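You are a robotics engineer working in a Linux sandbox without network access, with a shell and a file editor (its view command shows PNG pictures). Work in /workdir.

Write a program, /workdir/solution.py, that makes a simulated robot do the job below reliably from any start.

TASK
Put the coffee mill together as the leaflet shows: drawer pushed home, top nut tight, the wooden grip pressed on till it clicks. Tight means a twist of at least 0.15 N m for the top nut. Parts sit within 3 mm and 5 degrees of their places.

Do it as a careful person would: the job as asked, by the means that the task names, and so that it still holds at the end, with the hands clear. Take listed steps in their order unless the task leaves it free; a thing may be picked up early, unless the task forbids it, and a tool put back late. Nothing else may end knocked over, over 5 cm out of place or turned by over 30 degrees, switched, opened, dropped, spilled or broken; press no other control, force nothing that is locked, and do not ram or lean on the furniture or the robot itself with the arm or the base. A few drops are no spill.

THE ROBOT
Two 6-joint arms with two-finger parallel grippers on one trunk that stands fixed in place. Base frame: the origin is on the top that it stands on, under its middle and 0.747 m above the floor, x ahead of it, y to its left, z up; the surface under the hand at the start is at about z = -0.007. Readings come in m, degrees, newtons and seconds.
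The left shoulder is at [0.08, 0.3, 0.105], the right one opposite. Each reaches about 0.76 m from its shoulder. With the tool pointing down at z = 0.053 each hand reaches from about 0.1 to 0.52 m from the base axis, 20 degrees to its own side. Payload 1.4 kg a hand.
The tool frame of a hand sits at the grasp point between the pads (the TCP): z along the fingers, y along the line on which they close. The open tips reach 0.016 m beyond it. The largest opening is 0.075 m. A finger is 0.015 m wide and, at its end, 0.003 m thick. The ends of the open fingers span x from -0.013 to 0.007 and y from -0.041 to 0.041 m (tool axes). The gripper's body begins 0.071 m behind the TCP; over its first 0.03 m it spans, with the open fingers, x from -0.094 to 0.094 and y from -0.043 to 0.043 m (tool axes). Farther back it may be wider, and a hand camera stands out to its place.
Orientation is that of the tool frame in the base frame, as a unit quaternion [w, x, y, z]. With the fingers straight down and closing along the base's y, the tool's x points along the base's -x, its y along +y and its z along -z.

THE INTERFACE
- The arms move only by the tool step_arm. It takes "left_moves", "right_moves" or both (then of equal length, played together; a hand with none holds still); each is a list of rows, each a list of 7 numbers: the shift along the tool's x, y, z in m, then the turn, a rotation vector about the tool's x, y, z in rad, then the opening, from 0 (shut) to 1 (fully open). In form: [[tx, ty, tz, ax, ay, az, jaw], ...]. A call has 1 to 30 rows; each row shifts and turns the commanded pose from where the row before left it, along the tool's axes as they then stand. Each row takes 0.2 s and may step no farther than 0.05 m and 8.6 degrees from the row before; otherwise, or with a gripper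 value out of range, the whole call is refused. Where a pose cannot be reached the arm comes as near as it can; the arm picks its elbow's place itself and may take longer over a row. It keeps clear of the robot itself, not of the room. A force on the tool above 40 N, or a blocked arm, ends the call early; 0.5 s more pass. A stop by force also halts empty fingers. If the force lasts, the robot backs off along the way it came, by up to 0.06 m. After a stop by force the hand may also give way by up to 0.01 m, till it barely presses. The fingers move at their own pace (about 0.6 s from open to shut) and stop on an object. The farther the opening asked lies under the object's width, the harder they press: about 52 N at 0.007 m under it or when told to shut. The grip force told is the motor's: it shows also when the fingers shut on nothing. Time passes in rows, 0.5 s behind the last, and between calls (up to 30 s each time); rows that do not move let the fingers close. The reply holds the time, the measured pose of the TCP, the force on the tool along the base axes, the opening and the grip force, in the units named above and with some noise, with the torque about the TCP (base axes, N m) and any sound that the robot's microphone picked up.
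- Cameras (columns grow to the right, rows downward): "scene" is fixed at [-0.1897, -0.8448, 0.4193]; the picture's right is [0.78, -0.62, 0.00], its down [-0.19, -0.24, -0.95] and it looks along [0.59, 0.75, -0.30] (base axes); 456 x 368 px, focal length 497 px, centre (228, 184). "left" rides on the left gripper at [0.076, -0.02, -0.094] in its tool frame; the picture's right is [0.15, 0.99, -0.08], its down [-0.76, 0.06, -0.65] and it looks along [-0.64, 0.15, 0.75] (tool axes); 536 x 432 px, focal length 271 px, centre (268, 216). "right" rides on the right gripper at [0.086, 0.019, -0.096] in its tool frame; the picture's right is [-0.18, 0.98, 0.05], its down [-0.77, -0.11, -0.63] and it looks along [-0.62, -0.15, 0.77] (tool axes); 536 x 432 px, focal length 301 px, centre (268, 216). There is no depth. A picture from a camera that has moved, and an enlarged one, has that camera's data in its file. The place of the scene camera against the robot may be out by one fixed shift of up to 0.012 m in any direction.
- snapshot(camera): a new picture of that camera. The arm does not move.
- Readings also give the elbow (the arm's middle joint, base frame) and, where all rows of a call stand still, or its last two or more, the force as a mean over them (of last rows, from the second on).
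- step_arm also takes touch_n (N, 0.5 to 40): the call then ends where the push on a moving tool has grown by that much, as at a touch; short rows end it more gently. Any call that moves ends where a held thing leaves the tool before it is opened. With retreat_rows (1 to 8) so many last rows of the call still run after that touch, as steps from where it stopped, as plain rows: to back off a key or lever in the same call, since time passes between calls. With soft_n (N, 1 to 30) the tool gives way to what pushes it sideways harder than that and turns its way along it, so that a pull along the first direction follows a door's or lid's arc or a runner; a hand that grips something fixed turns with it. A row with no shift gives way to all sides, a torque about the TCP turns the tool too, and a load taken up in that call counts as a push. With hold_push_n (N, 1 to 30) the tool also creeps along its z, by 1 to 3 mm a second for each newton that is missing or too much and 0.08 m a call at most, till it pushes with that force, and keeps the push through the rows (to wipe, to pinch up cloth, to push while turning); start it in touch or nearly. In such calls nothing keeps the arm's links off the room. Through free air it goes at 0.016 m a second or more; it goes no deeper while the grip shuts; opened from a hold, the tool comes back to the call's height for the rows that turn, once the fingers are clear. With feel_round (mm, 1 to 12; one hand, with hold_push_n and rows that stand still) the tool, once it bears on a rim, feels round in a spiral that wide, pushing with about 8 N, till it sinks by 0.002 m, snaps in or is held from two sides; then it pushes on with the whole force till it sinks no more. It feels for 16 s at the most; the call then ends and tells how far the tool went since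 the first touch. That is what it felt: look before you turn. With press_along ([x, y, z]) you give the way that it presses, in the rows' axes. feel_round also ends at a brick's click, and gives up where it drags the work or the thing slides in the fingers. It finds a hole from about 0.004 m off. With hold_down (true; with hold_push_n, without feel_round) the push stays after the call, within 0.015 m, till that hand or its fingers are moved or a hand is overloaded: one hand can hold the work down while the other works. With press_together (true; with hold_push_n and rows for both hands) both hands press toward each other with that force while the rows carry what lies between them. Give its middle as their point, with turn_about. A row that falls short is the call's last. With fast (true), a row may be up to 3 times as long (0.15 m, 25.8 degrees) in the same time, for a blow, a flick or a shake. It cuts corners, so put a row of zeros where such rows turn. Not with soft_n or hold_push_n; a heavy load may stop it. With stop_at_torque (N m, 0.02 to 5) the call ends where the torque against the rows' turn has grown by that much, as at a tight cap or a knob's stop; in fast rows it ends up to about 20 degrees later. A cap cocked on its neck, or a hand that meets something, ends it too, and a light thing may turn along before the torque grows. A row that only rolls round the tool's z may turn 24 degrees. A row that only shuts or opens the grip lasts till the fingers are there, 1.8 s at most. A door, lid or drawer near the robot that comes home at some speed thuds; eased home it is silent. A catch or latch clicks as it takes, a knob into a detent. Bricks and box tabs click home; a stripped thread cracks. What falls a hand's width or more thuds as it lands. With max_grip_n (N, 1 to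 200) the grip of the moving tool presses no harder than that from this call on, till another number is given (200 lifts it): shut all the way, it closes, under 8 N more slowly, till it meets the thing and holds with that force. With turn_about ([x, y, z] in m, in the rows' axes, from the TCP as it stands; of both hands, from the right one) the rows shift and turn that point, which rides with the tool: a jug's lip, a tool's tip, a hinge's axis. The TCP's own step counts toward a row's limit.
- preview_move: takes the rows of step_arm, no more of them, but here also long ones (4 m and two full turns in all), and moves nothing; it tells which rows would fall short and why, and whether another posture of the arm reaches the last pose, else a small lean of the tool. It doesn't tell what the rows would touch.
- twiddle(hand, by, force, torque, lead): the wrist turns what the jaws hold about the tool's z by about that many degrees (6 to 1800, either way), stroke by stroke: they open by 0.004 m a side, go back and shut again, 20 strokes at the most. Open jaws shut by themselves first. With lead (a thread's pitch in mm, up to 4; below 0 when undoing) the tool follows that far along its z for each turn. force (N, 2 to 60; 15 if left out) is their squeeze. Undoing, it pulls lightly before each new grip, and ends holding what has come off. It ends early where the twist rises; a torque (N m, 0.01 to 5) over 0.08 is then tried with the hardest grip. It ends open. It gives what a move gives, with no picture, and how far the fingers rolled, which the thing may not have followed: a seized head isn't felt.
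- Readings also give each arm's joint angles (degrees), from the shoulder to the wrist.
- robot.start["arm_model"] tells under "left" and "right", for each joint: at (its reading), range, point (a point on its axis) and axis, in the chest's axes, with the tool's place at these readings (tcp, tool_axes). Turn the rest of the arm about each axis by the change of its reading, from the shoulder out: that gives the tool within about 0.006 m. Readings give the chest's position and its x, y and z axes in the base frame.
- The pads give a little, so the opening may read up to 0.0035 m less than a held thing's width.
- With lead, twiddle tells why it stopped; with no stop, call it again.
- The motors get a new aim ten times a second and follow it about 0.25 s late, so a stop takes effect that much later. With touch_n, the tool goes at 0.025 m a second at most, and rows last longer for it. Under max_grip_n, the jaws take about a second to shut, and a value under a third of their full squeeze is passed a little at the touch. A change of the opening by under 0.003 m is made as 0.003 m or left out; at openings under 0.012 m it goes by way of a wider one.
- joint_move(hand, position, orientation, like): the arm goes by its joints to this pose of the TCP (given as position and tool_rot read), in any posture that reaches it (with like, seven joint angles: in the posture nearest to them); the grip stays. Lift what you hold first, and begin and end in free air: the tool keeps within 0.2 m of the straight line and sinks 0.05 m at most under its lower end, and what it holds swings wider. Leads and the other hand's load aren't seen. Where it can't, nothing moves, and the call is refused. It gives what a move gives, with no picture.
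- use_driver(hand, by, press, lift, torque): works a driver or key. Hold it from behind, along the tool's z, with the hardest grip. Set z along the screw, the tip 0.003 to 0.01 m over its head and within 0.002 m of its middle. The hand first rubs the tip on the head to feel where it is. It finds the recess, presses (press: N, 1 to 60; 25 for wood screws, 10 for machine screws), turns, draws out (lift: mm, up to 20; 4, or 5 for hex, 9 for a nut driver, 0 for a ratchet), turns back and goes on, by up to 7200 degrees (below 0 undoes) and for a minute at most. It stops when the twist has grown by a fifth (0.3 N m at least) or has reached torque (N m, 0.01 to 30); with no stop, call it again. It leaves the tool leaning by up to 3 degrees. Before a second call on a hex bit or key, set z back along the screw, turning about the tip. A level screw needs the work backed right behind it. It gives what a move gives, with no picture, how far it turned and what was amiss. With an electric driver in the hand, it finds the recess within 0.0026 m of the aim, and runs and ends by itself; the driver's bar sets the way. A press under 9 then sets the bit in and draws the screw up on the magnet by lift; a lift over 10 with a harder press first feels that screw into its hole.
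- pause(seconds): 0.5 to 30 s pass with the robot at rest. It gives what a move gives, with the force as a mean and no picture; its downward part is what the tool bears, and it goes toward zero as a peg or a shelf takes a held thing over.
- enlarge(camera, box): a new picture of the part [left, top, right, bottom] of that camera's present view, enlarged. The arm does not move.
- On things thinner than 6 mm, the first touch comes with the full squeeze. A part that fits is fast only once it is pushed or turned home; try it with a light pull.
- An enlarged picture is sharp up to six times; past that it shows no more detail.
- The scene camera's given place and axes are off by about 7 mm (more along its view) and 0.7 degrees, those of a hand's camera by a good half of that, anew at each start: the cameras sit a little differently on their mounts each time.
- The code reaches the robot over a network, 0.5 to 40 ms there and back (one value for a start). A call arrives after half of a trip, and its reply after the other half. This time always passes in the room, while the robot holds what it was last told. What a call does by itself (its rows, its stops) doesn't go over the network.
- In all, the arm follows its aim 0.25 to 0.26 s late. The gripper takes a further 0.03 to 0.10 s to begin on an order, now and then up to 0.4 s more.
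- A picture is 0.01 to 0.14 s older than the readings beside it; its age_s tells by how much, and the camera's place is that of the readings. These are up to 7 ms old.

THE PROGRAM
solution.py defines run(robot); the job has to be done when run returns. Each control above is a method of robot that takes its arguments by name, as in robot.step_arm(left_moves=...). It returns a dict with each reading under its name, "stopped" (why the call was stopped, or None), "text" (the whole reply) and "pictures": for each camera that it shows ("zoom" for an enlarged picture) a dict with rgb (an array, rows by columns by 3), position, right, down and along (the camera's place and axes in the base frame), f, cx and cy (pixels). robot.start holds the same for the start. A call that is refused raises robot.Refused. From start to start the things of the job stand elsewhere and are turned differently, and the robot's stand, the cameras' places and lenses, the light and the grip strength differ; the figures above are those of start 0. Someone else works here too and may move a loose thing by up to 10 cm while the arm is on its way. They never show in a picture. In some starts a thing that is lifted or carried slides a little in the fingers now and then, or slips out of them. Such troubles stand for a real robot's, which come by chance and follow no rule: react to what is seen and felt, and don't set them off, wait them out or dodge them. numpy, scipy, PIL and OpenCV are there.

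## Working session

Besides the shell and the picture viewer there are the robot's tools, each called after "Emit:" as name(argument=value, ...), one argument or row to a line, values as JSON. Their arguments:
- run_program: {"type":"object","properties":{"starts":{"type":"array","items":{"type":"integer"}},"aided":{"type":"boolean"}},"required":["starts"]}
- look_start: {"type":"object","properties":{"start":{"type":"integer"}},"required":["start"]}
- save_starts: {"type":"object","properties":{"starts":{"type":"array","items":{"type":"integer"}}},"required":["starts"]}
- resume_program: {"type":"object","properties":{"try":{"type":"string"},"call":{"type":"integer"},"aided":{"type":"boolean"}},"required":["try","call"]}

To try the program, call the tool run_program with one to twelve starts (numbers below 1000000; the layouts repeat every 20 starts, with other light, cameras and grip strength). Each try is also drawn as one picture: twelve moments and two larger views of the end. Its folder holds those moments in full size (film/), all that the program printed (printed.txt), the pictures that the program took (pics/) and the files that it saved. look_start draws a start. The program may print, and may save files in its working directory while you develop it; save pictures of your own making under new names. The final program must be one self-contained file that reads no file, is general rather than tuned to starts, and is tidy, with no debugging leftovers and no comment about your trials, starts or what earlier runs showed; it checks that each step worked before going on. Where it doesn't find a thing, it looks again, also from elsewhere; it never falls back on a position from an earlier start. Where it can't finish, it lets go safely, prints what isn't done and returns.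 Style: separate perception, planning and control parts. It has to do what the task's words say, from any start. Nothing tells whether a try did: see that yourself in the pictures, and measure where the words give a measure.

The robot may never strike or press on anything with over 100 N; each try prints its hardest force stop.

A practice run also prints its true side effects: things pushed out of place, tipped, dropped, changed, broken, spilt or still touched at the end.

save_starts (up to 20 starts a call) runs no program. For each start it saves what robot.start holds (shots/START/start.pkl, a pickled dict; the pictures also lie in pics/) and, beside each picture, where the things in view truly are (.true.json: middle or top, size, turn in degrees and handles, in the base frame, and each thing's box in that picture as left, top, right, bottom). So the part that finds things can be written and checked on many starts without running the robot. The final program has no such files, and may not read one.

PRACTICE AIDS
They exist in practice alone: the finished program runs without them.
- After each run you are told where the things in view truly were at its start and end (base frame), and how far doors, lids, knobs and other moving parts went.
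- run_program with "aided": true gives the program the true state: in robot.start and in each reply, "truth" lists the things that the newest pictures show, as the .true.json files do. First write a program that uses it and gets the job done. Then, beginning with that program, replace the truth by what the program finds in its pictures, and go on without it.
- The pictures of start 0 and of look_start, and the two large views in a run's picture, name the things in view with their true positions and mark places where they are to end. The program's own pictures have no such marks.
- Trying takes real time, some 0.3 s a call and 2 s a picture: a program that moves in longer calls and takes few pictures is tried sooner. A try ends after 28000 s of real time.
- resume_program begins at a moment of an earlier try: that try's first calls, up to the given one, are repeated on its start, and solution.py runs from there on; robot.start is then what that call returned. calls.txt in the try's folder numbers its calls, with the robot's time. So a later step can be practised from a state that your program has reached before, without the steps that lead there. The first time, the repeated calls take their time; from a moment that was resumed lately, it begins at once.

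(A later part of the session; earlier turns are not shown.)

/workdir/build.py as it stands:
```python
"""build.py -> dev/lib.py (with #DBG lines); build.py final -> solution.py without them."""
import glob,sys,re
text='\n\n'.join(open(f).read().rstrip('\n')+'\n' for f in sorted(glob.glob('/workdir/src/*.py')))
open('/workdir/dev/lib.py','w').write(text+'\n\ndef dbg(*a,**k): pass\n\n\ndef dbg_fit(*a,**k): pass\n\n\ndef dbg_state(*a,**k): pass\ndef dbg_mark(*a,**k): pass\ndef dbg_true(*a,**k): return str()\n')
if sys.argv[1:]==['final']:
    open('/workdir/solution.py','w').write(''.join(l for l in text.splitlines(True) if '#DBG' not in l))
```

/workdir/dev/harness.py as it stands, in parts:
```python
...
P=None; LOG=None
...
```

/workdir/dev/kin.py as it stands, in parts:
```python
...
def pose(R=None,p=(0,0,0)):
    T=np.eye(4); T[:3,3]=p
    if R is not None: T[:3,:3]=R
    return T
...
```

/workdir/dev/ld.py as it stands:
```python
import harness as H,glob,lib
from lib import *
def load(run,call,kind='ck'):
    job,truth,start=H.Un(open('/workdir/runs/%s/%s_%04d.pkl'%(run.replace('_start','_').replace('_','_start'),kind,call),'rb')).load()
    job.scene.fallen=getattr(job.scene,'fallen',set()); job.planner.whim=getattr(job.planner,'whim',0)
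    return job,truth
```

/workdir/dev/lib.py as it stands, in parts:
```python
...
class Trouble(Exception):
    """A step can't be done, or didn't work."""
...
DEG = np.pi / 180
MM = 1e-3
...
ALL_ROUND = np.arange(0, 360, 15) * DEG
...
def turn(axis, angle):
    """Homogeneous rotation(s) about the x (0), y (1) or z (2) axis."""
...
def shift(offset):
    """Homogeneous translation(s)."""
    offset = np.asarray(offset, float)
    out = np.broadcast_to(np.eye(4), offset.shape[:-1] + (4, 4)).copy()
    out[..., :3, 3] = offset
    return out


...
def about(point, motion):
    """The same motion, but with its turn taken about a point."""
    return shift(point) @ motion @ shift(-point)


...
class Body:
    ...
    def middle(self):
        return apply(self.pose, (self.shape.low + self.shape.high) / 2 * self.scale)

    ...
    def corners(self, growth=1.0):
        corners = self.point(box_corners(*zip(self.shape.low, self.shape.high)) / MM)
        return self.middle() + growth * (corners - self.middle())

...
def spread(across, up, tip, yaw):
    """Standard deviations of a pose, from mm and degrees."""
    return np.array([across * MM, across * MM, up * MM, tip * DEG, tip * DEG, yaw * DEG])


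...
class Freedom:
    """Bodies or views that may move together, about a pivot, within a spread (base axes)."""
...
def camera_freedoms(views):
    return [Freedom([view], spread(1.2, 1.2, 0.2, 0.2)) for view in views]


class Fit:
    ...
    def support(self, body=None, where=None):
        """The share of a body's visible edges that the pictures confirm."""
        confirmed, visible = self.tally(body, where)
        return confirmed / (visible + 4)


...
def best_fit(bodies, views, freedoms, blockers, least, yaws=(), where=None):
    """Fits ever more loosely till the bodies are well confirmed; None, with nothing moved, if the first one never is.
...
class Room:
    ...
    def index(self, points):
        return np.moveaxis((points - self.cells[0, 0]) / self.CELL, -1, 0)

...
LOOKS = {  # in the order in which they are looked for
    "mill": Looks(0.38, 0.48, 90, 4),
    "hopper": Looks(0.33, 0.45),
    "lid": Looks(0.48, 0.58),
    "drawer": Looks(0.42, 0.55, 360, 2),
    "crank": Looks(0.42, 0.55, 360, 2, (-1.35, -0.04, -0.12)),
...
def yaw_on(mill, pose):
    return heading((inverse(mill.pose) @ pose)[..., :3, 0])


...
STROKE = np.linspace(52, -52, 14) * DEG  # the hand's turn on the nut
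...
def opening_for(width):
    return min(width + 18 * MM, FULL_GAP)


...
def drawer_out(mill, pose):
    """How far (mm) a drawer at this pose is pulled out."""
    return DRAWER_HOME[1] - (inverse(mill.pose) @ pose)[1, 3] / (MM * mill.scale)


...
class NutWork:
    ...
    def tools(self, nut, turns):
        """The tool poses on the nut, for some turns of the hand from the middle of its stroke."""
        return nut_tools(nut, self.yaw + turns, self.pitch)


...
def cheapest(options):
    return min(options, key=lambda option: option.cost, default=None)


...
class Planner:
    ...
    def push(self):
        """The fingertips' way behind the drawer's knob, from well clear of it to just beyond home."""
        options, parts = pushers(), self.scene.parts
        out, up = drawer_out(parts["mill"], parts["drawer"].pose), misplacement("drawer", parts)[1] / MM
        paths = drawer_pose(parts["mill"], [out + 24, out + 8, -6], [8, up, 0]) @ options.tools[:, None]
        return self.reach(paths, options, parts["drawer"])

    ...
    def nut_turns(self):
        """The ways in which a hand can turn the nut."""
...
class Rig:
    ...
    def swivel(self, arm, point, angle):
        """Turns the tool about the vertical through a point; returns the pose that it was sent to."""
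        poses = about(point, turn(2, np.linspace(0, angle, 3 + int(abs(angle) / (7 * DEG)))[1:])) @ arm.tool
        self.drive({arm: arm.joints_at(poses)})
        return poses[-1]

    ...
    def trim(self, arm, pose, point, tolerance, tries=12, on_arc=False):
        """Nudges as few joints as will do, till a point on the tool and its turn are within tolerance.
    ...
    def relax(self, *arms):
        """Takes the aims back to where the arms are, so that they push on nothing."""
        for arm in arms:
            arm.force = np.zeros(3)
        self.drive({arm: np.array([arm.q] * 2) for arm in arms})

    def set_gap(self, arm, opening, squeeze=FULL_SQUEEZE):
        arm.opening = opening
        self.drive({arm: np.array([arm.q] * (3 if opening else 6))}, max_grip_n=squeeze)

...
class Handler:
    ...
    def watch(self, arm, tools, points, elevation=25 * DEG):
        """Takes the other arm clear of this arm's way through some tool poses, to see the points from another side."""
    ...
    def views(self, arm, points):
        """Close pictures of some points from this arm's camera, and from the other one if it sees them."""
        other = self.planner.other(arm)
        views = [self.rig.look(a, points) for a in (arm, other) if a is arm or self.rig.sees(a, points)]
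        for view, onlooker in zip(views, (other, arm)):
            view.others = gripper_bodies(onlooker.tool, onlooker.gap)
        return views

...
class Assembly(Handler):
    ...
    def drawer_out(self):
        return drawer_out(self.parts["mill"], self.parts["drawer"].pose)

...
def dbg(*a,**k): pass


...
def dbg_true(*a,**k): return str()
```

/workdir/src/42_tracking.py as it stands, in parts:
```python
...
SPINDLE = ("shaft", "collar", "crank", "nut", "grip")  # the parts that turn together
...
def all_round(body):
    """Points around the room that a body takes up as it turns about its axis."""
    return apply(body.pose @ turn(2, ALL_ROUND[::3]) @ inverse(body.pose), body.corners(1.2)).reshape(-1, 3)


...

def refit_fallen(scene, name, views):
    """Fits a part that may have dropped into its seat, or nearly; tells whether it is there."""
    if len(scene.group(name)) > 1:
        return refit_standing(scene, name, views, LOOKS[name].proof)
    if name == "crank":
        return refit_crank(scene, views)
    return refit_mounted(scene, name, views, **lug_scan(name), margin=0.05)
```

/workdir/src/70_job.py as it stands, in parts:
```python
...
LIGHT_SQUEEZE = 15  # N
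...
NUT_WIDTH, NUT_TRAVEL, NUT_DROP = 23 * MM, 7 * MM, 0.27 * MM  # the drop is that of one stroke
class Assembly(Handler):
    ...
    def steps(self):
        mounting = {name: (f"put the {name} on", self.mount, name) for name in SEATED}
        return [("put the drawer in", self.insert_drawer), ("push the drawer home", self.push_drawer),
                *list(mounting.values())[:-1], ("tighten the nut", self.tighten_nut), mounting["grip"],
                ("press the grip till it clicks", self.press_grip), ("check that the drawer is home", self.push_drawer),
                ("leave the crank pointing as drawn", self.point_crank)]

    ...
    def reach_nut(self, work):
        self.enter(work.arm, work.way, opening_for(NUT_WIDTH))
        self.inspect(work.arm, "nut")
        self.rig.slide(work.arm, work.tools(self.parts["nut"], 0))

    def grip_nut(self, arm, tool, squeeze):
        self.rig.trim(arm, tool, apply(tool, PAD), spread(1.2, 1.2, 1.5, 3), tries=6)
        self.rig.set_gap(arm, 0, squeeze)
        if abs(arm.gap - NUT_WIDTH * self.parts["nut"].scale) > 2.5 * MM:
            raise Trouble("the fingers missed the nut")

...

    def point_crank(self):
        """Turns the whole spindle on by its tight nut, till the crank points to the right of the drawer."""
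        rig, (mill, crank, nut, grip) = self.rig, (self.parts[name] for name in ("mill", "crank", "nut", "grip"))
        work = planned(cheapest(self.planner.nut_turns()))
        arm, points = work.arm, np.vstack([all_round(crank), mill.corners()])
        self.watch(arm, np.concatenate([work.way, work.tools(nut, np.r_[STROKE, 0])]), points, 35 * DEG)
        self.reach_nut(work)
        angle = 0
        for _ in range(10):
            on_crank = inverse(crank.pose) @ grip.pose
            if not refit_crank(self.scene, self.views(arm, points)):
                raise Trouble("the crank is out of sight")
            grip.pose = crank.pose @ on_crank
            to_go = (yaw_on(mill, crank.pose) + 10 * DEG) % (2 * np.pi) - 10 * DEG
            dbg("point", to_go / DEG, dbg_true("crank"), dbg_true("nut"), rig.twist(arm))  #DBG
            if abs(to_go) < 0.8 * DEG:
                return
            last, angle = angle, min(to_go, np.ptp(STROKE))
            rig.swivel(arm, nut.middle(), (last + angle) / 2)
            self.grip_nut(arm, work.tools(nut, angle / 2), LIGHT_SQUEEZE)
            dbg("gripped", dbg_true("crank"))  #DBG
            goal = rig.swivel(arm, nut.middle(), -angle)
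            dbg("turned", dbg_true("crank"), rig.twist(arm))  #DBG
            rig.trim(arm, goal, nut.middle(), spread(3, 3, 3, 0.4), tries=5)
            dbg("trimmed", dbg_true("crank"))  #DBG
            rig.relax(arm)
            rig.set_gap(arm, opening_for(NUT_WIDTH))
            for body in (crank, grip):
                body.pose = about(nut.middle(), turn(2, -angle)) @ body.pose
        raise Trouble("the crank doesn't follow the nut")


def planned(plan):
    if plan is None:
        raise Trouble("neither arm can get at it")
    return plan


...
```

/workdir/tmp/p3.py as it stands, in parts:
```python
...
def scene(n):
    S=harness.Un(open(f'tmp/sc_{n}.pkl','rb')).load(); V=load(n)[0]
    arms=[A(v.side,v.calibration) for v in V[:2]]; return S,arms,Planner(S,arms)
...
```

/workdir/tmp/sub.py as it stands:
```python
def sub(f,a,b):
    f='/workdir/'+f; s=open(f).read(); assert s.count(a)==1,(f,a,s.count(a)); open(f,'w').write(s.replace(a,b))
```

Emit:
run_program(
  starts=[144,145,146,147,148,149],
  aided=true,
)

```text
start 144: the program ran to its end; ended at 1454 s after 1011 calls; force stops 0; side effects: none; picture: runs/061_start144/film.png
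truly, at the start (base frame, m): mill body middle [0.225, -0.097, 0.044], turned 3.0 degrees; mill drawer middle [0.262, 0.084, 0.009], turned -67.0 degrees; burr shaft middle [0.418, -0.194, 0.068], turned -130.0 degrees; ring burr middle [0.281, -0.294, 0.002], turned -36.0 degrees; copper hopper middle [0.389, 0.242, 0.022], turned 164.0 degrees; hopper lid middle [0.424, 0.004, 0.003], turned -70.0 degrees; thrust collar middle [0.408, -0.27, -0.003], turned -62.0 degrees; crank middle [0.464, -0.414, 0.006], turned 3.0 degrees; top nut middle [0.341, -0.266, 0.001], turned 165.0 degrees; crank grip middle [0.337, -0.183, 0.004], turned -108.0 degrees; tube cap middle [0.485, 0.323, 0.0], turned -87.0 degrees; burr holder middle [0.418, -0.194, 0.004], turned -82.0 degrees; tube cap middle [0.415, 0.401, 0.0], turned -107.0 degrees; tube cap middle [0.549, 0.326, 0.0], turned -119.0 degrees; tube cap middle [0.395, 0.463, 0.0], turned -110.0 degrees; tube cap middle [0.498, 0.462, 0.0], turned -118.0 degrees
truly, at the end (base frame, m): mill body middle [0.267, 0.029, 0.044], turned -15.0 degrees; copper hopper middle [0.267, 0.028, 0.113], turned -152.0 degrees; hopper lid middle [0.267, 0.027, 0.149], turned -40.0 degrees; thrust collar middle [0.267, 0.027, 0.166], turned -111.0 degrees; crank middle [0.277, -0.012, 0.185], turned -76.0 degrees; top nut middle [0.267, 0.028, 0.192], turned 44.0 degrees; crank grip middle [0.287, -0.052, 0.197], turned -41.0 degrees; tube cap middle [0.305, 0.366, 0.0], turned -141.0 degrees; tube cap middle [0.3, 0.457, 0.0], turned -121.0 degrees; tube cap middle [0.415, 0.401, 0.0], turned -107.0 degrees; tube cap middle [0.395, 0.463, 0.0], turned -110.0 degrees; burr holder middle [0.421, -0.194, 0.004], turned -82.0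 degrees; tube cap middle [0.485, 0.323, 0.0], turned -87.0 degrees; tube cap middle [0.498, 0.462, 0.0], turned -118.0 degrees; tube cap middle [0.549, 0.326, 0.0], turned -119.0 degrees; dose stand middle [0.415, 0.629, 0.011], turned -96.0 degrees
To tighten the nut: the crank isn't where it was.
To put the grip on: the grip has shifted.
To check that the drawer is home: neither arm can get at it.
To check that the drawer is home: neither arm can get at it.
To check that the drawer is home: neither arm can get at it.
To check that the drawer is home: neither arm can get at it.
To check that the drawer is home: neither arm can get at it.
To check that the drawer is home: neither arm can get at it.
To check that the drawer is home: neither arm can get at it.
To check that the drawer is home: neither arm can get at it.
To check that the drawer is home: neither arm can get at it.
GAVE UP check that the drawer is home it didn't work in 9 attempts
1011 calls 2564s

start 145: the program ran to its end; ended at 1267 s after 918 calls; force stops 0; side effects: none; picture: runs/061_start145/film.png
truly, at the start (base frame, m): mill body middle [0.332, -0.029, 0.042], turned 118.0 degrees; mill drawer middle [0.267, 0.219, 0.008], turned 64.0 degrees; burr shaft middle [0.472, -0.112, 0.065], turned 34.0 degrees; ring burr middle [0.262, -0.254, 0.002], turned 35.0 degrees; copper hopper middle [0.274, 0.364, 0.021], turned 57.0 degrees; hopper lid middle [0.373, 0.163, 0.002], turned -96.0 degrees; thrust collar middle [0.48, -0.226, -0.003], turned 108.0 degrees; crank middle [0.358, -0.287, 0.005], turned -13.0 degrees; crank grip middle [0.461, -0.006, 0.003], turned -1.0 degrees; tube cap middle [0.445, 0.424, 0.0], turned -88.0 degrees; tube cap middle [0.377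, 0.434, 0.0], turned -79.0 degrees; burr holder middle [0.472, -0.112, 0.003], turned -104.0 degrees; tube cap middle [0.305, 0.485, 0.0], turned -105.0 degrees; tube cap middle [0.537, 0.469, 0.0], turned -102.0 degrees; scrap tray middle [0.388, -0.529, 0.008], turned -72.0 degrees; tube cap middle [0.384, 0.534, 0.0], turned -80.0 degrees
truly, at the end (base frame, m): mill body middle [0.306, 0.002, 0.042], turned -122.0 degrees; copper hopper middle [0.306, 0.002, 0.109], turned -35.0 degrees; hopper lid middle [0.307, 0.003, 0.144], turned -41.0 degrees; thrust collar middle [0.307, 0.003, 0.159], turned -137.0 degrees; crank middle [0.286, -0.031, 0.178], turned -122.0 degrees; top nut middle [0.307, 0.003, 0.185], turned -62.0 degrees; crank grip middle [0.265, -0.065, 0.191], turned -120.0 degrees; tube cap middle [0.377, 0.434, 0.0], turned -79.0 degrees; tube cap middle [0.305, 0.485, 0.0], turned -105.0 degrees; tube cap middle [0.445, 0.424, 0.0], turned -88.0 degrees; tube cap middle [0.292, 0.557, 0.0], turned -71.0 degrees; tube cap middle [0.384, 0.534, 0.0], turned -80.0 degrees; scrap tray middle [0.388, -0.529, 0.008], turned -72.0 degrees; burr holder middle [0.474, -0.112, 0.003], turned -104.0 degrees; tube cap middle [0.537, 0.469, 0.0], turned -102.0 degrees; tube cap middle [0.484, 0.551, 0.0], turned -117.0 degrees
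To put the drawer in: the mill isn't where it was.
DONE
918 calls 2488s

start 146: the program ran to its end; ended at 1762 s after 1189 calls; force stops 0; side effects: none; picture: runs/061_start146/film.png
truly, at the start (base frame, m): mill body middle [0.405, -0.061, 0.05], turned 104.0 degrees; mill drawer middle [0.291, 0.072, 0.016], turned 104.0 degrees; burr shaft middle [0.437, -0.176, 0.074], turned -90.0 degrees; ring burr middle [0.29, -0.121, 0.009], turned 105.0 degrees; copper hopper middle [0.425, 0.227, 0.029], turned 52.0 degrees; hopper lid middle [0.427, 0.08, 0.01], turned -22.0 degrees; thrust collar middle [0.228, -0.128, 0.004], turned -95.0 degrees; crank middle [0.354, -0.302, 0.013], turned -141.0 degrees; top nut middle [0.199, -0.227, 0.008], turned 174.0 degrees; crank grip middle [0.128, -0.162, 0.011], turned -174.0 degrees; tube cap middle [0.397, 0.321, 0.007], turned -55.0 degrees; tube cap middle [0.301, 0.371, 0.007], turned -130.0 degrees; burr holder middle [0.437, -0.176, 0.011], turned -82.0 degrees; tube cap middle [0.394, 0.44, 0.007], turned -88.0 degrees; tube cap middle [0.329, 0.438, 0.007], turned -88.0 degrees; tube cap middle [0.469, 0.464, 0.007], turned -58.0 degrees
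truly, at the end (base frame, m): mill body middle [0.273, 0.008, 0.05], turned 179.0 degrees; hopper lid middle [0.272, 0.011, 0.154], turned 41.0 degrees; thrust collar middle [0.272, 0.011, 0.171], turned -18.0 degrees; crank middle [0.262, 0.051, 0.189], turned 103.0 degrees; top nut middle [0.271, 0.012, 0.197], turned 90.0 degrees; crank grip middle [0.253, 0.091, 0.201], turned -85.0 degrees; tube cap middle [0.301, 0.371, 0.007], turned -130.0 degrees; tube cap middle [0.217, 0.402, 0.007], turned -45.0 degrees; tube cap middle [0.397, 0.321, 0.007], turned -55.0 degrees; tube cap middle [0.329, 0.438, 0.007], turned -88.0 degrees; tube cap middle [0.255, 0.461, 0.007], turned -105.0 degrees; tube cap middle [0.394, 0.44, 0.007], turned -88.0 degrees; burr holder middle [0.439, -0.176, 0.011], turned -82.0 degrees; tube cap middle [0.469, 0.464, 0.007], turned -58.0 degrees; scrap tray middle [0.45, -0.607, 0.016], turned -108.0 degrees
To put the drawer in: the drawer isn't where it was.
To put the drawer in: an arm was stopped in row 12 (left hand): the held thing left the tool; the commanded pose is now the measured one.
To put the grip on: the mill has shifted.
To check that the drawer is home: neither arm can get at it.
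To check that the drawer is home: neither arm can get at it.
To check that the drawer is home: neither arm can get at it.
To check that the drawer is home: neither arm can get at it.
To check that the drawer is home: neither arm can get at it.
To check that the drawer is home: neither arm can get at it.
To check that the drawer is home: neither arm can get at it.
To check that the drawer is home: neither arm can get at it.
To check that the drawer is home: neither arm can get at it.
GAVE UP check that the drawer is home it didn't work in 9 attempts
1189 calls 2905s

start 147: the program ran to its end; ended at 1468 s after 1026 calls; force stops 0; side effects: none; picture: runs/061_start147/film.png
truly, at the start (base frame, m): mill body middle [0.307, 0.004, 0.048], turned 113.0 degrees; mill drawer middle [0.207, 0.168, 0.014], turned -102.0 degrees; burr shaft middle [0.488, -0.168, 0.072], turned 68.0 degrees; ring burr middle [0.389, 0.221, 0.007], turned 63.0 degrees; copper hopper middle [0.287, 0.345, 0.027], turned 92.0 degrees; hopper lid middle [0.521, 0.355, 0.008], turned -163.0 degrees; thrust collar middle [0.592, -0.248, 0.002], turned -60.0 degrees; crank middle [0.457, -0.307, 0.011], turned -160.0 degrees; tube cap middle [0.376, 0.406, 0.006], turned -44.0 degrees; tube cap middle [0.446, 0.432, 0.006], turned -79.0 degrees; burr holder middle [0.488, -0.168, 0.009], turned -103.0 degrees; tube cap middle [0.303, 0.44, 0.006], turned -87.0 degrees; tube cap middle [0.517, 0.468, 0.006], turned -81.0 degrees; tube cap middle [0.465, 0.562, 0.006], turned -98.0 degrees; scrap tray middle [0.48, -0.596, 0.015], turned -54.0 degrees; leaflet middle [0.63, 0.039, 0.122], turned -87.0 degrees
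truly, at the end (base frame, m): mill body middle [0.29, 0.008, 0.048], turned -61.0 degrees; mill drawer middle [0.279, 0.001, 0.026], turned -61.0 degrees; copper hopper middle [0.289, 0.008, 0.115], turned 78.0 degrees; hopper lid middle [0.289, 0.008, 0.151], turned 121.0 degrees; thrust collar middle [0.289, 0.008, 0.167], turned -49.0 degrees; crank middle [0.308, -0.026, 0.186], turned -61.0 degrees; top nut middle [0.289, 0.008, 0.192], turned 94.0 degrees; crank grip middle [0.328, -0.061, 0.198], turned 87.0 degrees; tube cap middle [0.376, 0.406, 0.006], turned -44.0 degrees; tube cap middle [0.446, 0.432, 0.006], turned -79.0 degrees; tube cap middle [0.517, 0.468, 0.006], turned -81.0 degrees; burr holder middle [0.491, -0.167, 0.009], turned -102.0 degrees; tube cap middle [0.465, 0.562, 0.006], turned -98.0 degrees; scrap tray middle [0.48, -0.596, 0.015], turned -54.0 degrees
To put the lid on: the lid isn't where it was.
DONE
1026 calls 2889s

start 148: the program ran to its end; ended at 1465 s after 1020 calls; force stops 0; side effects: none; picture: runs/061_start148/film.png
truly, at the start (base frame, m): mill body middle [0.237, -0.314, 0.049], turned -89.0 degrees; mill drawer middle [0.194, 0.008, 0.015], turned 127.0 degrees; burr shaft middle [0.381, -0.353, 0.073], turned 108.0 degrees; ring burr middle [0.323, -0.55, 0.008], turned 47.0 degrees; copper hopper middle [0.378, -0.025, 0.028], turned 158.0 degrees; hopper lid middle [0.301, -0.133, 0.008], turned -150.0 degrees; thrust collar middle [0.397, -0.263, 0.002], turned -60.0 degrees; crank middle [0.082, -0.582, 0.011], turned 143.0 degrees; top nut middle [0.18, -0.481, 0.006], turned 48.0 degrees; crank grip middle [0.393, -0.434, 0.009], turned -117.0 degrees; burr holder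 middle [0.381, -0.353, 0.009], turned -94.0 degrees; tube cap middle [0.345, 0.197, 0.006], turned -87.0 degrees; tube cap middle [0.407, 0.181, 0.006], turned -114.0 degrees; leaflet middle [0.567, -0.243, 0.139], turned -89.0 degrees; leaflet middle [0.554, 0.388, 0.139], turned -87.0 degrees; dose stand middle [0.302, 0.41, 0.018], turned -75.0 degrees
truly, at the end (base frame, m): mill body middle [0.246, -0.032, 0.049], turned -1.0 degrees; mill drawer middle [0.246, -0.046, 0.026], turned -1.0 degrees; copper hopper middle [0.247, -0.033, 0.117], turned -152.0 degrees; hopper lid middle [0.247, -0.033, 0.153], turned 171.0 degrees; thrust collar middle [0.248, -0.033, 0.17], turned -79.0 degrees; crank middle [0.255, -0.074, 0.188], turned -80.0 degrees; top nut middle [0.248, -0.034, 0.196], turned -98.0 degrees; crank grip middle [0.262, -0.114, 0.2], turned -79.0 degrees; dose stand middle [0.302, 0.41, 0.018], turned -75.0 degrees; tube cap middle [0.225, 0.252, 0.006], turned -32.0 degrees; burr holder middle [0.384, -0.354, 0.009], turned -94.0 degrees; tube cap middle [0.407, 0.181, 0.006], turned -114.0 degrees; leaflet middle [0.554, 0.388, 0.139], turned -87.0 degrees; tube cap middle [0.189, 0.111, 0.006], turned -129.0 degrees; tube cap middle [0.373, 0.102, 0.006], turned -31.0 degrees; leaflet middle [0.567, -0.243, 0.139], turned -89.0 degrees
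To check that the drawer is home: neither arm can get at it.
To check that the drawer is home: neither arm can get at it.
To check that the drawer is home: neither arm can get at it.
To check that the drawer is home: neither arm can get at it.
To check that the drawer is home: neither arm can get at it.
To check that the drawer is home: neither arm can get at it.
To check that the drawer is home: neither arm can get at it.
To check that the drawer is home: neither arm can get at it.
To check that the drawer is home: neither arm can get at it.
GAVE UP check that the drawer is home it didn't work in 9 attempts
1020 calls 2481s

start 149: the program ran to its end; ended at 1418 s after 969 calls; force stops 0; side effects: none; picture: runs/061_start149/film.png
truly, at the start (base frame, m): mill body middle [0.401, 0.08, 0.053], turned -85.0 degrees; mill drawer middle [0.467, 0.376, 0.018], turned 150.0 degrees; burr shaft middle [0.341, -0.17, 0.078], turned -139.0 degrees; ring burr middle [0.379, -0.357, 0.01], turned -163.0 degrees; copper hopper middle [0.326, 0.242, 0.031], turned 99.0 degrees; hopper lid middle [0.148, 0.062, 0.011], turned 112.0 degrees; thrust collar middle [0.165, -0.197, 0.005], turned -177.0 degrees; crank middle [0.309, -0.084, 0.014], turned 33.0 degrees; top nut middle [0.218, -0.184, 0.009], turned -152.0 degrees; crank grip middle [0.49, -0.27, 0.012], turned 14.0 degrees; tube cap middle [0.378, 0.408, 0.008], turned -94.0 degrees; burr holder middle [0.341, -0.17, 0.012], turned -98.0 degrees; tube cap middle [0.281, 0.417, 0.008], turned -150.0 degrees; tube cap middle [0.346, 0.502, 0.008], turned -127.0 degrees; tube cap middle [0.469, 0.505, 0.008], turned -47.0 degrees; tube cap middle [0.403, 0.526, 0.008], turned -118.0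 degrees
truly, at the end (base frame, m): mill body middle [0.316, -0.001, 0.053], turned -61.0 degrees; mill drawer middle [0.304, -0.008, 0.03], turned -61.0 degrees; copper hopper middle [0.315, -0.003, 0.124], turned 36.0 degrees; hopper lid middle [0.315, -0.003, 0.161], turned -146.0 degrees; thrust collar middle [0.315, -0.003, 0.178], turned 86.0 degrees; crank middle [0.335, -0.04, 0.197], turned -62.0 degrees; top nut middle [0.315, -0.004, 0.204], turned -114.0 degrees; crank grip middle [0.355, -0.078, 0.209], turned 177.0 degrees; tube cap middle [0.281, 0.417, 0.008], turned -150.0 degrees; tube cap middle [0.378, 0.408, 0.008], turned -94.0 degrees; tube cap middle [0.215, 0.45, 0.008], turned -52.0 degrees; burr holder middle [0.34, -0.17, 0.012], turned -98.0 degrees; tube cap middle [0.346, 0.502, 0.008], turned -127.0 degrees; tube cap middle [0.203, 0.509, 0.008], turned -62.0 degrees; tube cap middle [0.403, 0.526, 0.008], turned -118.0 degrees; tube cap middle [0.469, 0.505, 0.008], turned -47.0 degrees
DONE
969 calls 2690s
```

```bash
cd /workdir && cat > tmp/k3.py <<'E'
from ld import *
for r in ('061_start144','061_start146','061_start148'):
    f=sorted(glob.glob('runs/'+r+'/ck_*.pkl'))[-1]
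    job,truth=load(r,int(f[-8:-4])); P=job.parts; nut,crank,grip,mill=P['nut'],P['crank'],P['grip'],P['mill']; job.planner.whim=0
    print(r,'out %.1f'%job.drawer_out(),'crank %.0f'%(yaw_on(mill,crank.pose)/DEG),job.planner.push())
    m=about(nut.middle(),turn(2,-yaw_on(mill,crank.pose)))
    for b in (crank,grip): b.pose=m@b.pose
    print('  with the crank as drawn:',getattr(job.planner.push(),'cost',None))
E
./py tmp/k3.py; grep -h " out " runs/06[01]*/log.txt | awk '{print $1,$4,$5,$6,$7,$8,$9,$10,$11}' | tail -70 | awk '$1>600'; sed -n '/^class Freedom/,/^def best_fit/p' src/32_fit.py
```

```text
061_start144 out -0.3 crank -60 None
  with the crank as drawn: 1.9959570335033223
061_start146 out 0.7 crank -76 None
  with the crank as drawn: 1.7883286366482103
061_start148 out 0.4 crank -79 None
  with the crank as drawn: 1.8435308682460754
970 3.12 TRUE drawer c=[ -1.2 -12.6 28. ]
983 -1.34 TRUE drawer c=[ -1.2 -12.6 28. ]
863 -1.50 TRUE drawer c=[ 0.6 -12.1 28. ]
942 -1.43 TRUE drawer c=[ 1. -12.4 29.5] yaw
890 -1.57 TRUE drawer c=[ -0.1 -12.1 28.5] yaw
987 -0.62 TRUE drawer c=[ 0.8 -12.1 28.5] yaw
894 -0.61 TRUE drawer c=[ 0.3 -12.9 30. ]
class Freedom:
    """Bodies or views that may move together, about a pivot, within a spread (base axes)."""
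    members: list
    spread: np.ndarray
    pivot: np.ndarray = None

    def __post_init__(self):
        self.pivot = np.array(self.members[0].pose[:3, 3] if self.pivot is None else self.pivot)

    def move(self, twist):
        motion = about(self.pivot, from_twist(twist))
        self.pivot = self.pivot + twist[:3]
        for member in self.members:
            member.pose = motion @ member.pose


def camera_freedoms(views):
    return [Freedom([view], spread(1.2, 1.2, 0.2, 0.2)) for view in views]


class Fit:
    """Moves bodies and cameras within their freedoms till the models' edges lie on the pictures'."""

    def __init__(self, bodies, views, freedoms, blockers=(), scale_spread=0.0):
        self.bodies, self.views, self.freedoms = bodies, views, freedoms
        self.blockers = [blocker for blocker in blockers if blocker not in bodies]
        self.spread = np.concatenate([f.spread for f in freedoms] + [[scale_spread]])
        self.state = np.zeros(len(self.spread))  # in units of the spread
        self.random = np.random.default_rng(0)

    def poses(self):
        return [(member, member.pose) for freedom in self.freedoms for member in freedom.members]

    def run(self, search=True):
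        if search:
            self.measure(None)
            self.move(self.search())
        for tolerances in ((4, 3, 2, 2), (1.5, 1, 1, 1)):
            self.measure(3 * tolerances[0])
            self.move(self.settle(tolerances))
        return self

    def measure(self, reach):
        """Reads the edge strength along each sample's normal, and how each freedom moves the sample."""
        self.outlines, slopes = [], []
        for view in self.views:
            for body in self.bodies:
                line = outline(body, view, self.bodies + self.blockers + view.gripper() + view.others)
                columns = [np.c_[line.slopes, np.cross(line.points - f.pivot, line.slopes)]
                           * ((body in f.members) - (view in f.members)) for f in self.freedoms]
                growth = (line.slopes * (line.points - body.pose[:3, 3])).sum(1, keepdims=True)
                if len(line.points):
                    self.outlines.append((body, view, line))
                    slopes.append(np.hstack(columns + [growth]) * self.spread)
        if not slopes:
            raise Trouble("the thing looked for isn't in view")
        self.slopes = np.vstack(slopes)
        self.weights = np.concatenate([line.weights for _, _, line in self.outlines])
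        per_metre = np.concatenate([norm(line.slopes, axis=1) for _, _, line in self.outlines])
        self.blur = np.hypot(0.6, 0.17 * MM * per_metre)  # pixels by which a right match may be off
        wanted = 2.7 * np.percentile(norm(self.slopes, axis=1), 90) if reach is None else reach * self.blur.max()
        self.reach = int(np.clip(wanted, 4, 110))
        steps = np.arange(-self.reach, self.reach + 1)[:, None]
        self.strength = np.vstack([edge_strength(view, line.pixels[:, None] + steps * line.normals[:, None],
                                                 line.normals) for _, view, line in self.outlines])

    def search(self):
        """A particle search over all freedoms, from coarse to fine."""
        pick = np.sort(self.random.permutation(len(self.slopes))[:450])
        slopes, strength = self.slopes[pick].astype(np.float32), self.strength[pick]
        merit = strength / (strength + 3) * self.weights[pick, None].astype(np.float32)
        blur = self.blur[pick]
        values, axes = np.linalg.eigh((slopes / blur[:, None]).T @ (slopes / blur[:, None]) / len(pick))
        particles = self.random.normal(size=(900, len(self.state))) * self.random.uniform(0.2, 1.3, (900, 1))
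        start = (np.arange(len(pick)) * merit.shape[1]).astype(np.int32)
        for width in np.geomspace(max(0.45 * np.sqrt(values.sum()), 1.5), 1.2, 9):
            field_ = np.zeros_like(merit)
            sizes = np.round(width * blur).astype(int)
            for size in np.unique(sizes):
                wide = ndimage.maximum_filter1d(merit[sizes == size], size + 1, axis=1)
                field_[sizes == size] = ndimage.uniform_filter1d(wide, 2 * size + 1, axis=1)
            field_[:, [0, -1]] = field_.mean(1, keepdims=True)
            at = np.clip(particles.astype(np.float32) @ slopes.T + (self.reach + 0.5), 0, 2 * self.reach)
            score = 160 * field_.ravel()[at.astype(np.int32) + start].mean(1) - 0.5 * (particles ** 2).sum(1)
            best = particles[np.argsort(-score)[:40]]
            jitter = np.minimum(0.35, 0.45 * width / np.sqrt(np.maximum(values, 1e-9)))
            noise = self.random.normal(size=(560, len(jitter))) * self.random.uniform(0.2, 1, (560, 1)) * jitter
            particles = np.vstack([best, best[(40 * self.random.random(560) ** 2).astype(int)] + noise @ axes.T])
            particles -= particles @ axes[:, values < 1e-3] @ axes[:, values < 1e-3].T
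        return best[0]

    def settle(self, tolerances):
        """Robust least squares on the nearest clear edge of each sample."""
        left, here, right = self.strength[:, :-2], self.strength[:, 1:-1], self.strength[:, 2:]
        merit = np.where((here > left) & (here >= right), here / (here + 3), 0)
        offsets = np.arange(1 - self.reach, self.reach) + np.clip(
            0.5 * (right - left) / np.maximum(2 * here - left - right, 1e-6), -0.5, 0.5)
        rows, step = np.arange(len(merit)), np.zeros(len(self.state))
        for tolerance in tolerances:
            miss = (offsets - (self.slopes @ step)[:, None]) / (tolerance * self.blur[:, None])
            likely = merit / (1 + 0.5 * miss ** 2) ** 2
            best = likely.argmax(1)
            weight = 0.5 * self.weights * likely[rows, best] / (tolerance * self.blur) ** 2
            step = np.linalg.solve(self.slopes.T * weight @ self.slopes + np.eye(len(step)),
                                   self.slopes.T @ (weight * offsets[rows, best]) - self.state)
        self.misses = offsets[rows, best] - self.slopes @ step
        self.hits = np.minimum(2 * merit[rows, best], 1) * (np.abs(self.misses) < 1.6 * self.blur)
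        return step

    def move(self, step):
        self.state += step
        change = step * self.spread
        for k, freedom in enumerate(self.freedoms):
            freedom.move(change[6 * k:6 * k + 6])
        for body in self.bodies:
            body.scale *= 1 + change[-1]

    def tally(self, body=None, where=None):
        """How many of a body's edge samples are confirmed, and how many are in view; `where` picks by x, y, z (mm)."""
        chosen = np.concatenate([np.full(len(line.rows), body in (None, owner))
                                 & (where is None or where(*(owner.shape.edges[line.rows, :3] / MM).T))
                                 for owner, _, line in self.outlines])
        return (self.hits * self.weights)[chosen].sum(), self.weights[chosen].sum()

    def support(self, body=None, where=None):
        """The share of a body's visible edges that the pictures confirm."""
        confirmed, visible = self.tally(body, where)
        return confirmed / (visible + 4)


def restore(poses):
    for thing, pose in poses:
        thing.pose = pose


def best_fit(bodies, views, freedoms, blockers, least, yaws=(), where=None):
```

```bash
cd /workdir && cat > tmp/e.py <<'E'
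from sub import sub
J='src/70_job.py'
sub(J,'''                ("press the grip till it clicks", self.press_grip), ("check that the drawer is home", self.push_drawer),
                ("leave the crank pointing as drawn", self.point_crank)]''',
'''                ("press the grip till it clicks", self.press_grip), ("point the crank as drawn", self.point_crank),
                ("check that the drawer is home", self.push_drawer)]''')
sub('src/42_tracking.py','''def refit_fallen(scene, name, views):''','''def refit_finished(scene, views):
    """Finds how the finished mill's spindle is turned, and where it stands in its play; tells whether it shows."""
    crank, nut, hopper, lid = (scene.parts[name] for name in ("crank", "nut", "hopper", "lid"))
    spindle = [scene.parts[name] for name in SPINDLE]
    freedoms = [Freedom(spindle, spread(0.7, 0.5, 0.5, 4), nut.middle()), Freedom(scene.stack, spread(1.5, 1, 0, 0.7)),
                Freedom([hopper, lid, *spindle], spread(1.5, 0.5, 0, 0)), *camera_freedoms(views[1:])]
    bodies = sorted(scene.stack, key=lambda body: body is not crank)
    fit = best_fit(bodies, views, freedoms, (), LOOKS["crank"].support - 0.08, ALL_ROUND, crank_end)
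    return fit is not None and fit.support(crank, crank_end) > 0.4


def refit_fallen(scene, name, views):''')
s=open(J).read()
a=s.index('    def point_crank(self):'); b=s.index('\n\ndef planned(plan):')
s=s[:a]+'''    def point_crank(self):
        """Turns the spindle on by its tight nut till the crank points to the right of the drawer, and centres it."""
        rig, (mill, crank, nut) = self.rig, (self.parts[name] for name in ("mill", "crank", "nut"))
        work = planned(cheapest(self.planner.nut_turns()))
        arm, points, angle = work.arm, np.vstack([all_round(crank), mill.corners()]), 0
        self.watch(arm, np.concatenate([work.way, work.tools(nut, np.r_[STROKE, 0])]), points, 35 * DEG)
        self.reach_nut(work)
        for leeway in (1, 1, 1, 1, 1, 1.3, 1.6, 2, 2):
            if not refit_finished(self.scene, self.views(arm, points)):
                raise Trouble("the crank is out of sight")
            to_go = (yaw_on(mill, crank.pose) + 10 * DEG) % (2 * np.pi) - 10 * DEG
            inward = (mill.pose[:3, 3] - nut.middle()) * [1, 1, 0]
            dbg("point", to_go / DEG, -inward @ mill.pose[:3, :2] / MM, dbg_true("crank"), dbg_true("nut"))  #DBG
            if abs(to_go) < leeway * 0.8 * DEG and norm(inward) < leeway * 1.5 * MM:
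                return
            last, angle = angle, min(to_go, np.ptp(STROKE))
            rig.swivel(arm, nut.middle(), (last + angle) / 2)
            self.grip_nut(arm, work.tools(nut, angle / 2), LIGHT_SQUEEZE)
            goal = shift(inward) @ rig.swivel(arm, nut.middle(), -angle)
            rig.trim(arm, goal, nut.middle(), spread(0.7, 2, 3, 0.4), tries=8)
            rig.relax(arm)
            rig.set_gap(arm, opening_for(NUT_WIDTH))
            for name in ("crank", "grip"):
                self.parts[name].pose = about(nut.middle(), turn(2, -angle)) @ self.parts[name].pose
        raise Trouble("the crank doesn't follow the nut")
'''+s[b:]
open(J,'w').write(s)
E
./py tmp/e.py && python3 build.py; for s in 144 146; do ./ev 061_$s 2>/dev/null | grep -E "TROUBLE|take|placed|stroke" | tail -32 | cut -c1-200; done
```

```text
576 stroke 8 .01 [1.7 -2.8 .8] TRUE nut c=[2.2 .5 204.] yaw -147 tilt 1 z [194. 213.] .08
582 stroke 9 .01 [1.7 -3. .8] TRUE nut c=[2.2 .5 203.] yaw 109 tilt 1 z [194. 213.] .08
590 stroke 10 .06 [1.9 -3.4 .5] TRUE nut c=[2.4 -.5 203.] yaw 6 tilt 1 z [194. 213.] .08
597 stroke 11 .03 [1.9 -3.7 .5] TRUE nut c=[2.4 -.5 203.] yaw -97 tilt 1 z [194. 212.] .08
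603 stroke 12 .00 [1.9 -3.9 .5] TRUE nut c=[1.5 -.7 203.] yaw 160 tilt 1 z [193. 212.] .08
611 stroke 13 .01 [1.9 -4.2 .5] TRUE nut c=[2.4 -.5 202.] yaw 58 tilt 1 z [193. 212.] .08
619 stroke 14 .03 [1.8 -4.5 .5] TRUE nut c=[1.5 -.7 202.] yaw -45 tilt 1 z [193. 211.] .08
625 stroke 15 .01 [1.8 -4.8 .5] TRUE nut c=[1.5 -.7 202.] yaw -148 tilt 1 z [192. 211.] .08
631 stroke 16 .01 [1.8 -5. .5] TRUE nut c=[2.4 -.5 202.] yaw 109 tilt 1 z [192. 211.] .08
637 stroke 17 .02 [1.8 -5.3 .5] TRUE nut c=[2.2 .5 201.] yaw 6 tilt 1 z [192. 211.] .08
645 stroke 18 .00 [1.8 -5.5 .6] TRUE nut c=[2.4 -.5 201.] yaw -98 tilt 1 z [192. 210] .08
650 stroke 19 .01 [1.8 -5.8 .6] TRUE nut c=[1.5 -.7 201.] yaw 160 tilt 1 z [191. 210] .08
657 stroke 20 .05 [1.8 -6. .6] TRUE nut c=[1.5 -.7 200] yaw 57 tilt 1 z [191. 210] .08
676 stroke 21 .04 [1.6 -6.3 .3] TRUE nut c=[1.5 -.7 200] yaw -46 tilt 1 z [191. 209.] .08
697 stroke 22 .33 [.5 -6.2 .3] TRUE nut c=[.5 -1. 200] yaw -140 tilt 0 z [191. 209.] .08
718 stroke 23 .22 [1.1 -6.5 .3] TRUE nut c=[1.2 .3 200] yaw 118 tilt 0 z [191. 209.] .08
734 stroke 24 .44 [1.3 -6.4 .7] TRUE nut c=[1.2 .3 200] yaw 58 tilt 1 z [191. 209.] .08
744 stroke 25 .47 [.8 -6.6 .6] TRUE nut c=[.5 -1. 200] yaw 52 tilt 0 z [191. 209.] .08
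752 placed nut [1.2 -7. .2] TRUE nut c=[.3 0 200] yaw 57 tilt 0 z [191. 209.]
757 take grip right .44
760 TROUBLE the grip has shifted
768 take grip right .50
800 placed grip [.5 1.5 .4] TRUE grip c=[40.3 -72.1 207.] yaw -26 tilt 0 z [189. 224.]
811 TROUBLE neither arm can get at it
813 TROUBLE neither arm can get at it
815 TROUBLE neither arm can get at it
909 TROUBLE neither arm can get at it
911 TROUBLE neither arm can get at it
913 TROUBLE neither arm can get at it
1007 TROUBLE neither arm can get at it
1009 TROUBLE neither arm can get at it
1011 TROUBLE neither arm can get at it
720 stroke 12 .01 [1.7 -2.2 1.6] TRUE nut c=[2.1 -2. 201.5] yaw -21 tilt 1 z [192. 210] .07
726 stroke 13 .04 [1.7 -2.5 1.6] TRUE nut c=[2.1 -2. 201.5] yaw -122 tilt 1 z [191. 210] .07
734 stroke 14 .05 [2.1 -2.6 1.7] TRUE nut c=[2.1 -2. 200.5] yaw 137 tilt 1 z [191. 210] .07
739 stroke 15 .04 [2.1 -2.9 1.7] TRUE nut c=[2.1 -2. 200.5] yaw 35 tilt 1 z [191. 210] .07
746 stroke 16 .03 [2.1 -3.1 1.7] TRUE nut c=[2.1 -3. 200.5] yaw -69 tilt 1 z [191. 209.] .07
753 stroke 17 .03 [2.1 -3.4 1.7] TRUE nut c=[2.1 -3. 200.5] yaw -171 tilt 1 z [190 209.] .07
762 stroke 18 .02 [2.4 -3.3 1.3] TRUE nut c=[2.1 -3. 199.5] yaw 87 tilt 1 z [190 209.] .07
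769 stroke 19 -.01 [2.4 -3.5 1.3] TRUE nut c=[2.1 -2. 199.5] yaw -14 tilt 1 z [190 209.] .07
776 stroke 20 .02 [2.4 -3.8 1.3] TRUE nut c=[2.1 -3. 199.5] yaw -117 tilt 1 z [189. 208.] .07
784 stroke 21 .04 [2.4 -4.1 1.3] TRUE nut c=[1.1 -2. 199.5] yaw 141 tilt 1 z [189. 208.] .07
793 stroke 22 .01 [2.3 -4.8 1.4] TRUE nut c=[2.1 -2. 198.5] yaw 39 tilt 1 z [189. 208.] .07
800 stroke 23 .04 [2.3 -5. 1.4] TRUE nut c=[2.1 -2. 198.5] yaw -65 tilt 1 z [189. 207.] .07
808 stroke 24 .04 [2.3 -5.3 1.4] TRUE nut c=[1.1 -2. 198.5] yaw -161 tilt 1 z [189. 207.] .07
816 stroke 25 .02 [2.3 -5.6 1.4] TRUE nut c=[2.1 -2. 198.5] yaw 138 tilt 1 z [188. 207.] .07
825 stroke 26 .10 [1.3 -6.1 1.6] TRUE nut c=[2.1 -2. 198.5] yaw 36 tilt 1 z [188. 207.] .07
847 stroke 27 .32 [.8 -6.2 1.6] TRUE nut c=[1.1 -3. 198.5] yaw -66 tilt 1 z [188. 207.] .07
857 stroke 28 .39 [1.7 -5.9 1.1] TRUE nut c=[1.1 -3. 198.5] yaw -79 tilt 1 z [188. 207.] .07
867 stroke 29 .44 [1.4 -5.9 .9] TRUE nut c=[2.1 -3. 198.5] yaw -88 tilt 1 z [188. 207.] .07
875 placed nut [1.1 -6.2 1.1] TRUE nut c=[2.1 -3. 198.5] yaw -88 tilt 1 z [188. 207.]
882 TROUBLE the mill has shifted
891 take grip right 1.18
924 take grip right .14
979 placed grip [.1 -.8 1.3] TRUE grip c=[22.4 -81.7 203.5] yaw 96 tilt 1 z [185. 221.]
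993 TROUBLE neither arm can get at it
995 TROUBLE neither arm can get at it
997 TROUBLE neither arm can get at it
1087 TROUBLE neither arm can get at it
1089 TROUBLE neither arm can get at it
1091 TROUBLE neither arm can get at it
1185 TROUBLE neither arm can get at it
1187 TROUBLE neither arm can get at it
1189 TROUBLE neither arm can get at it
```

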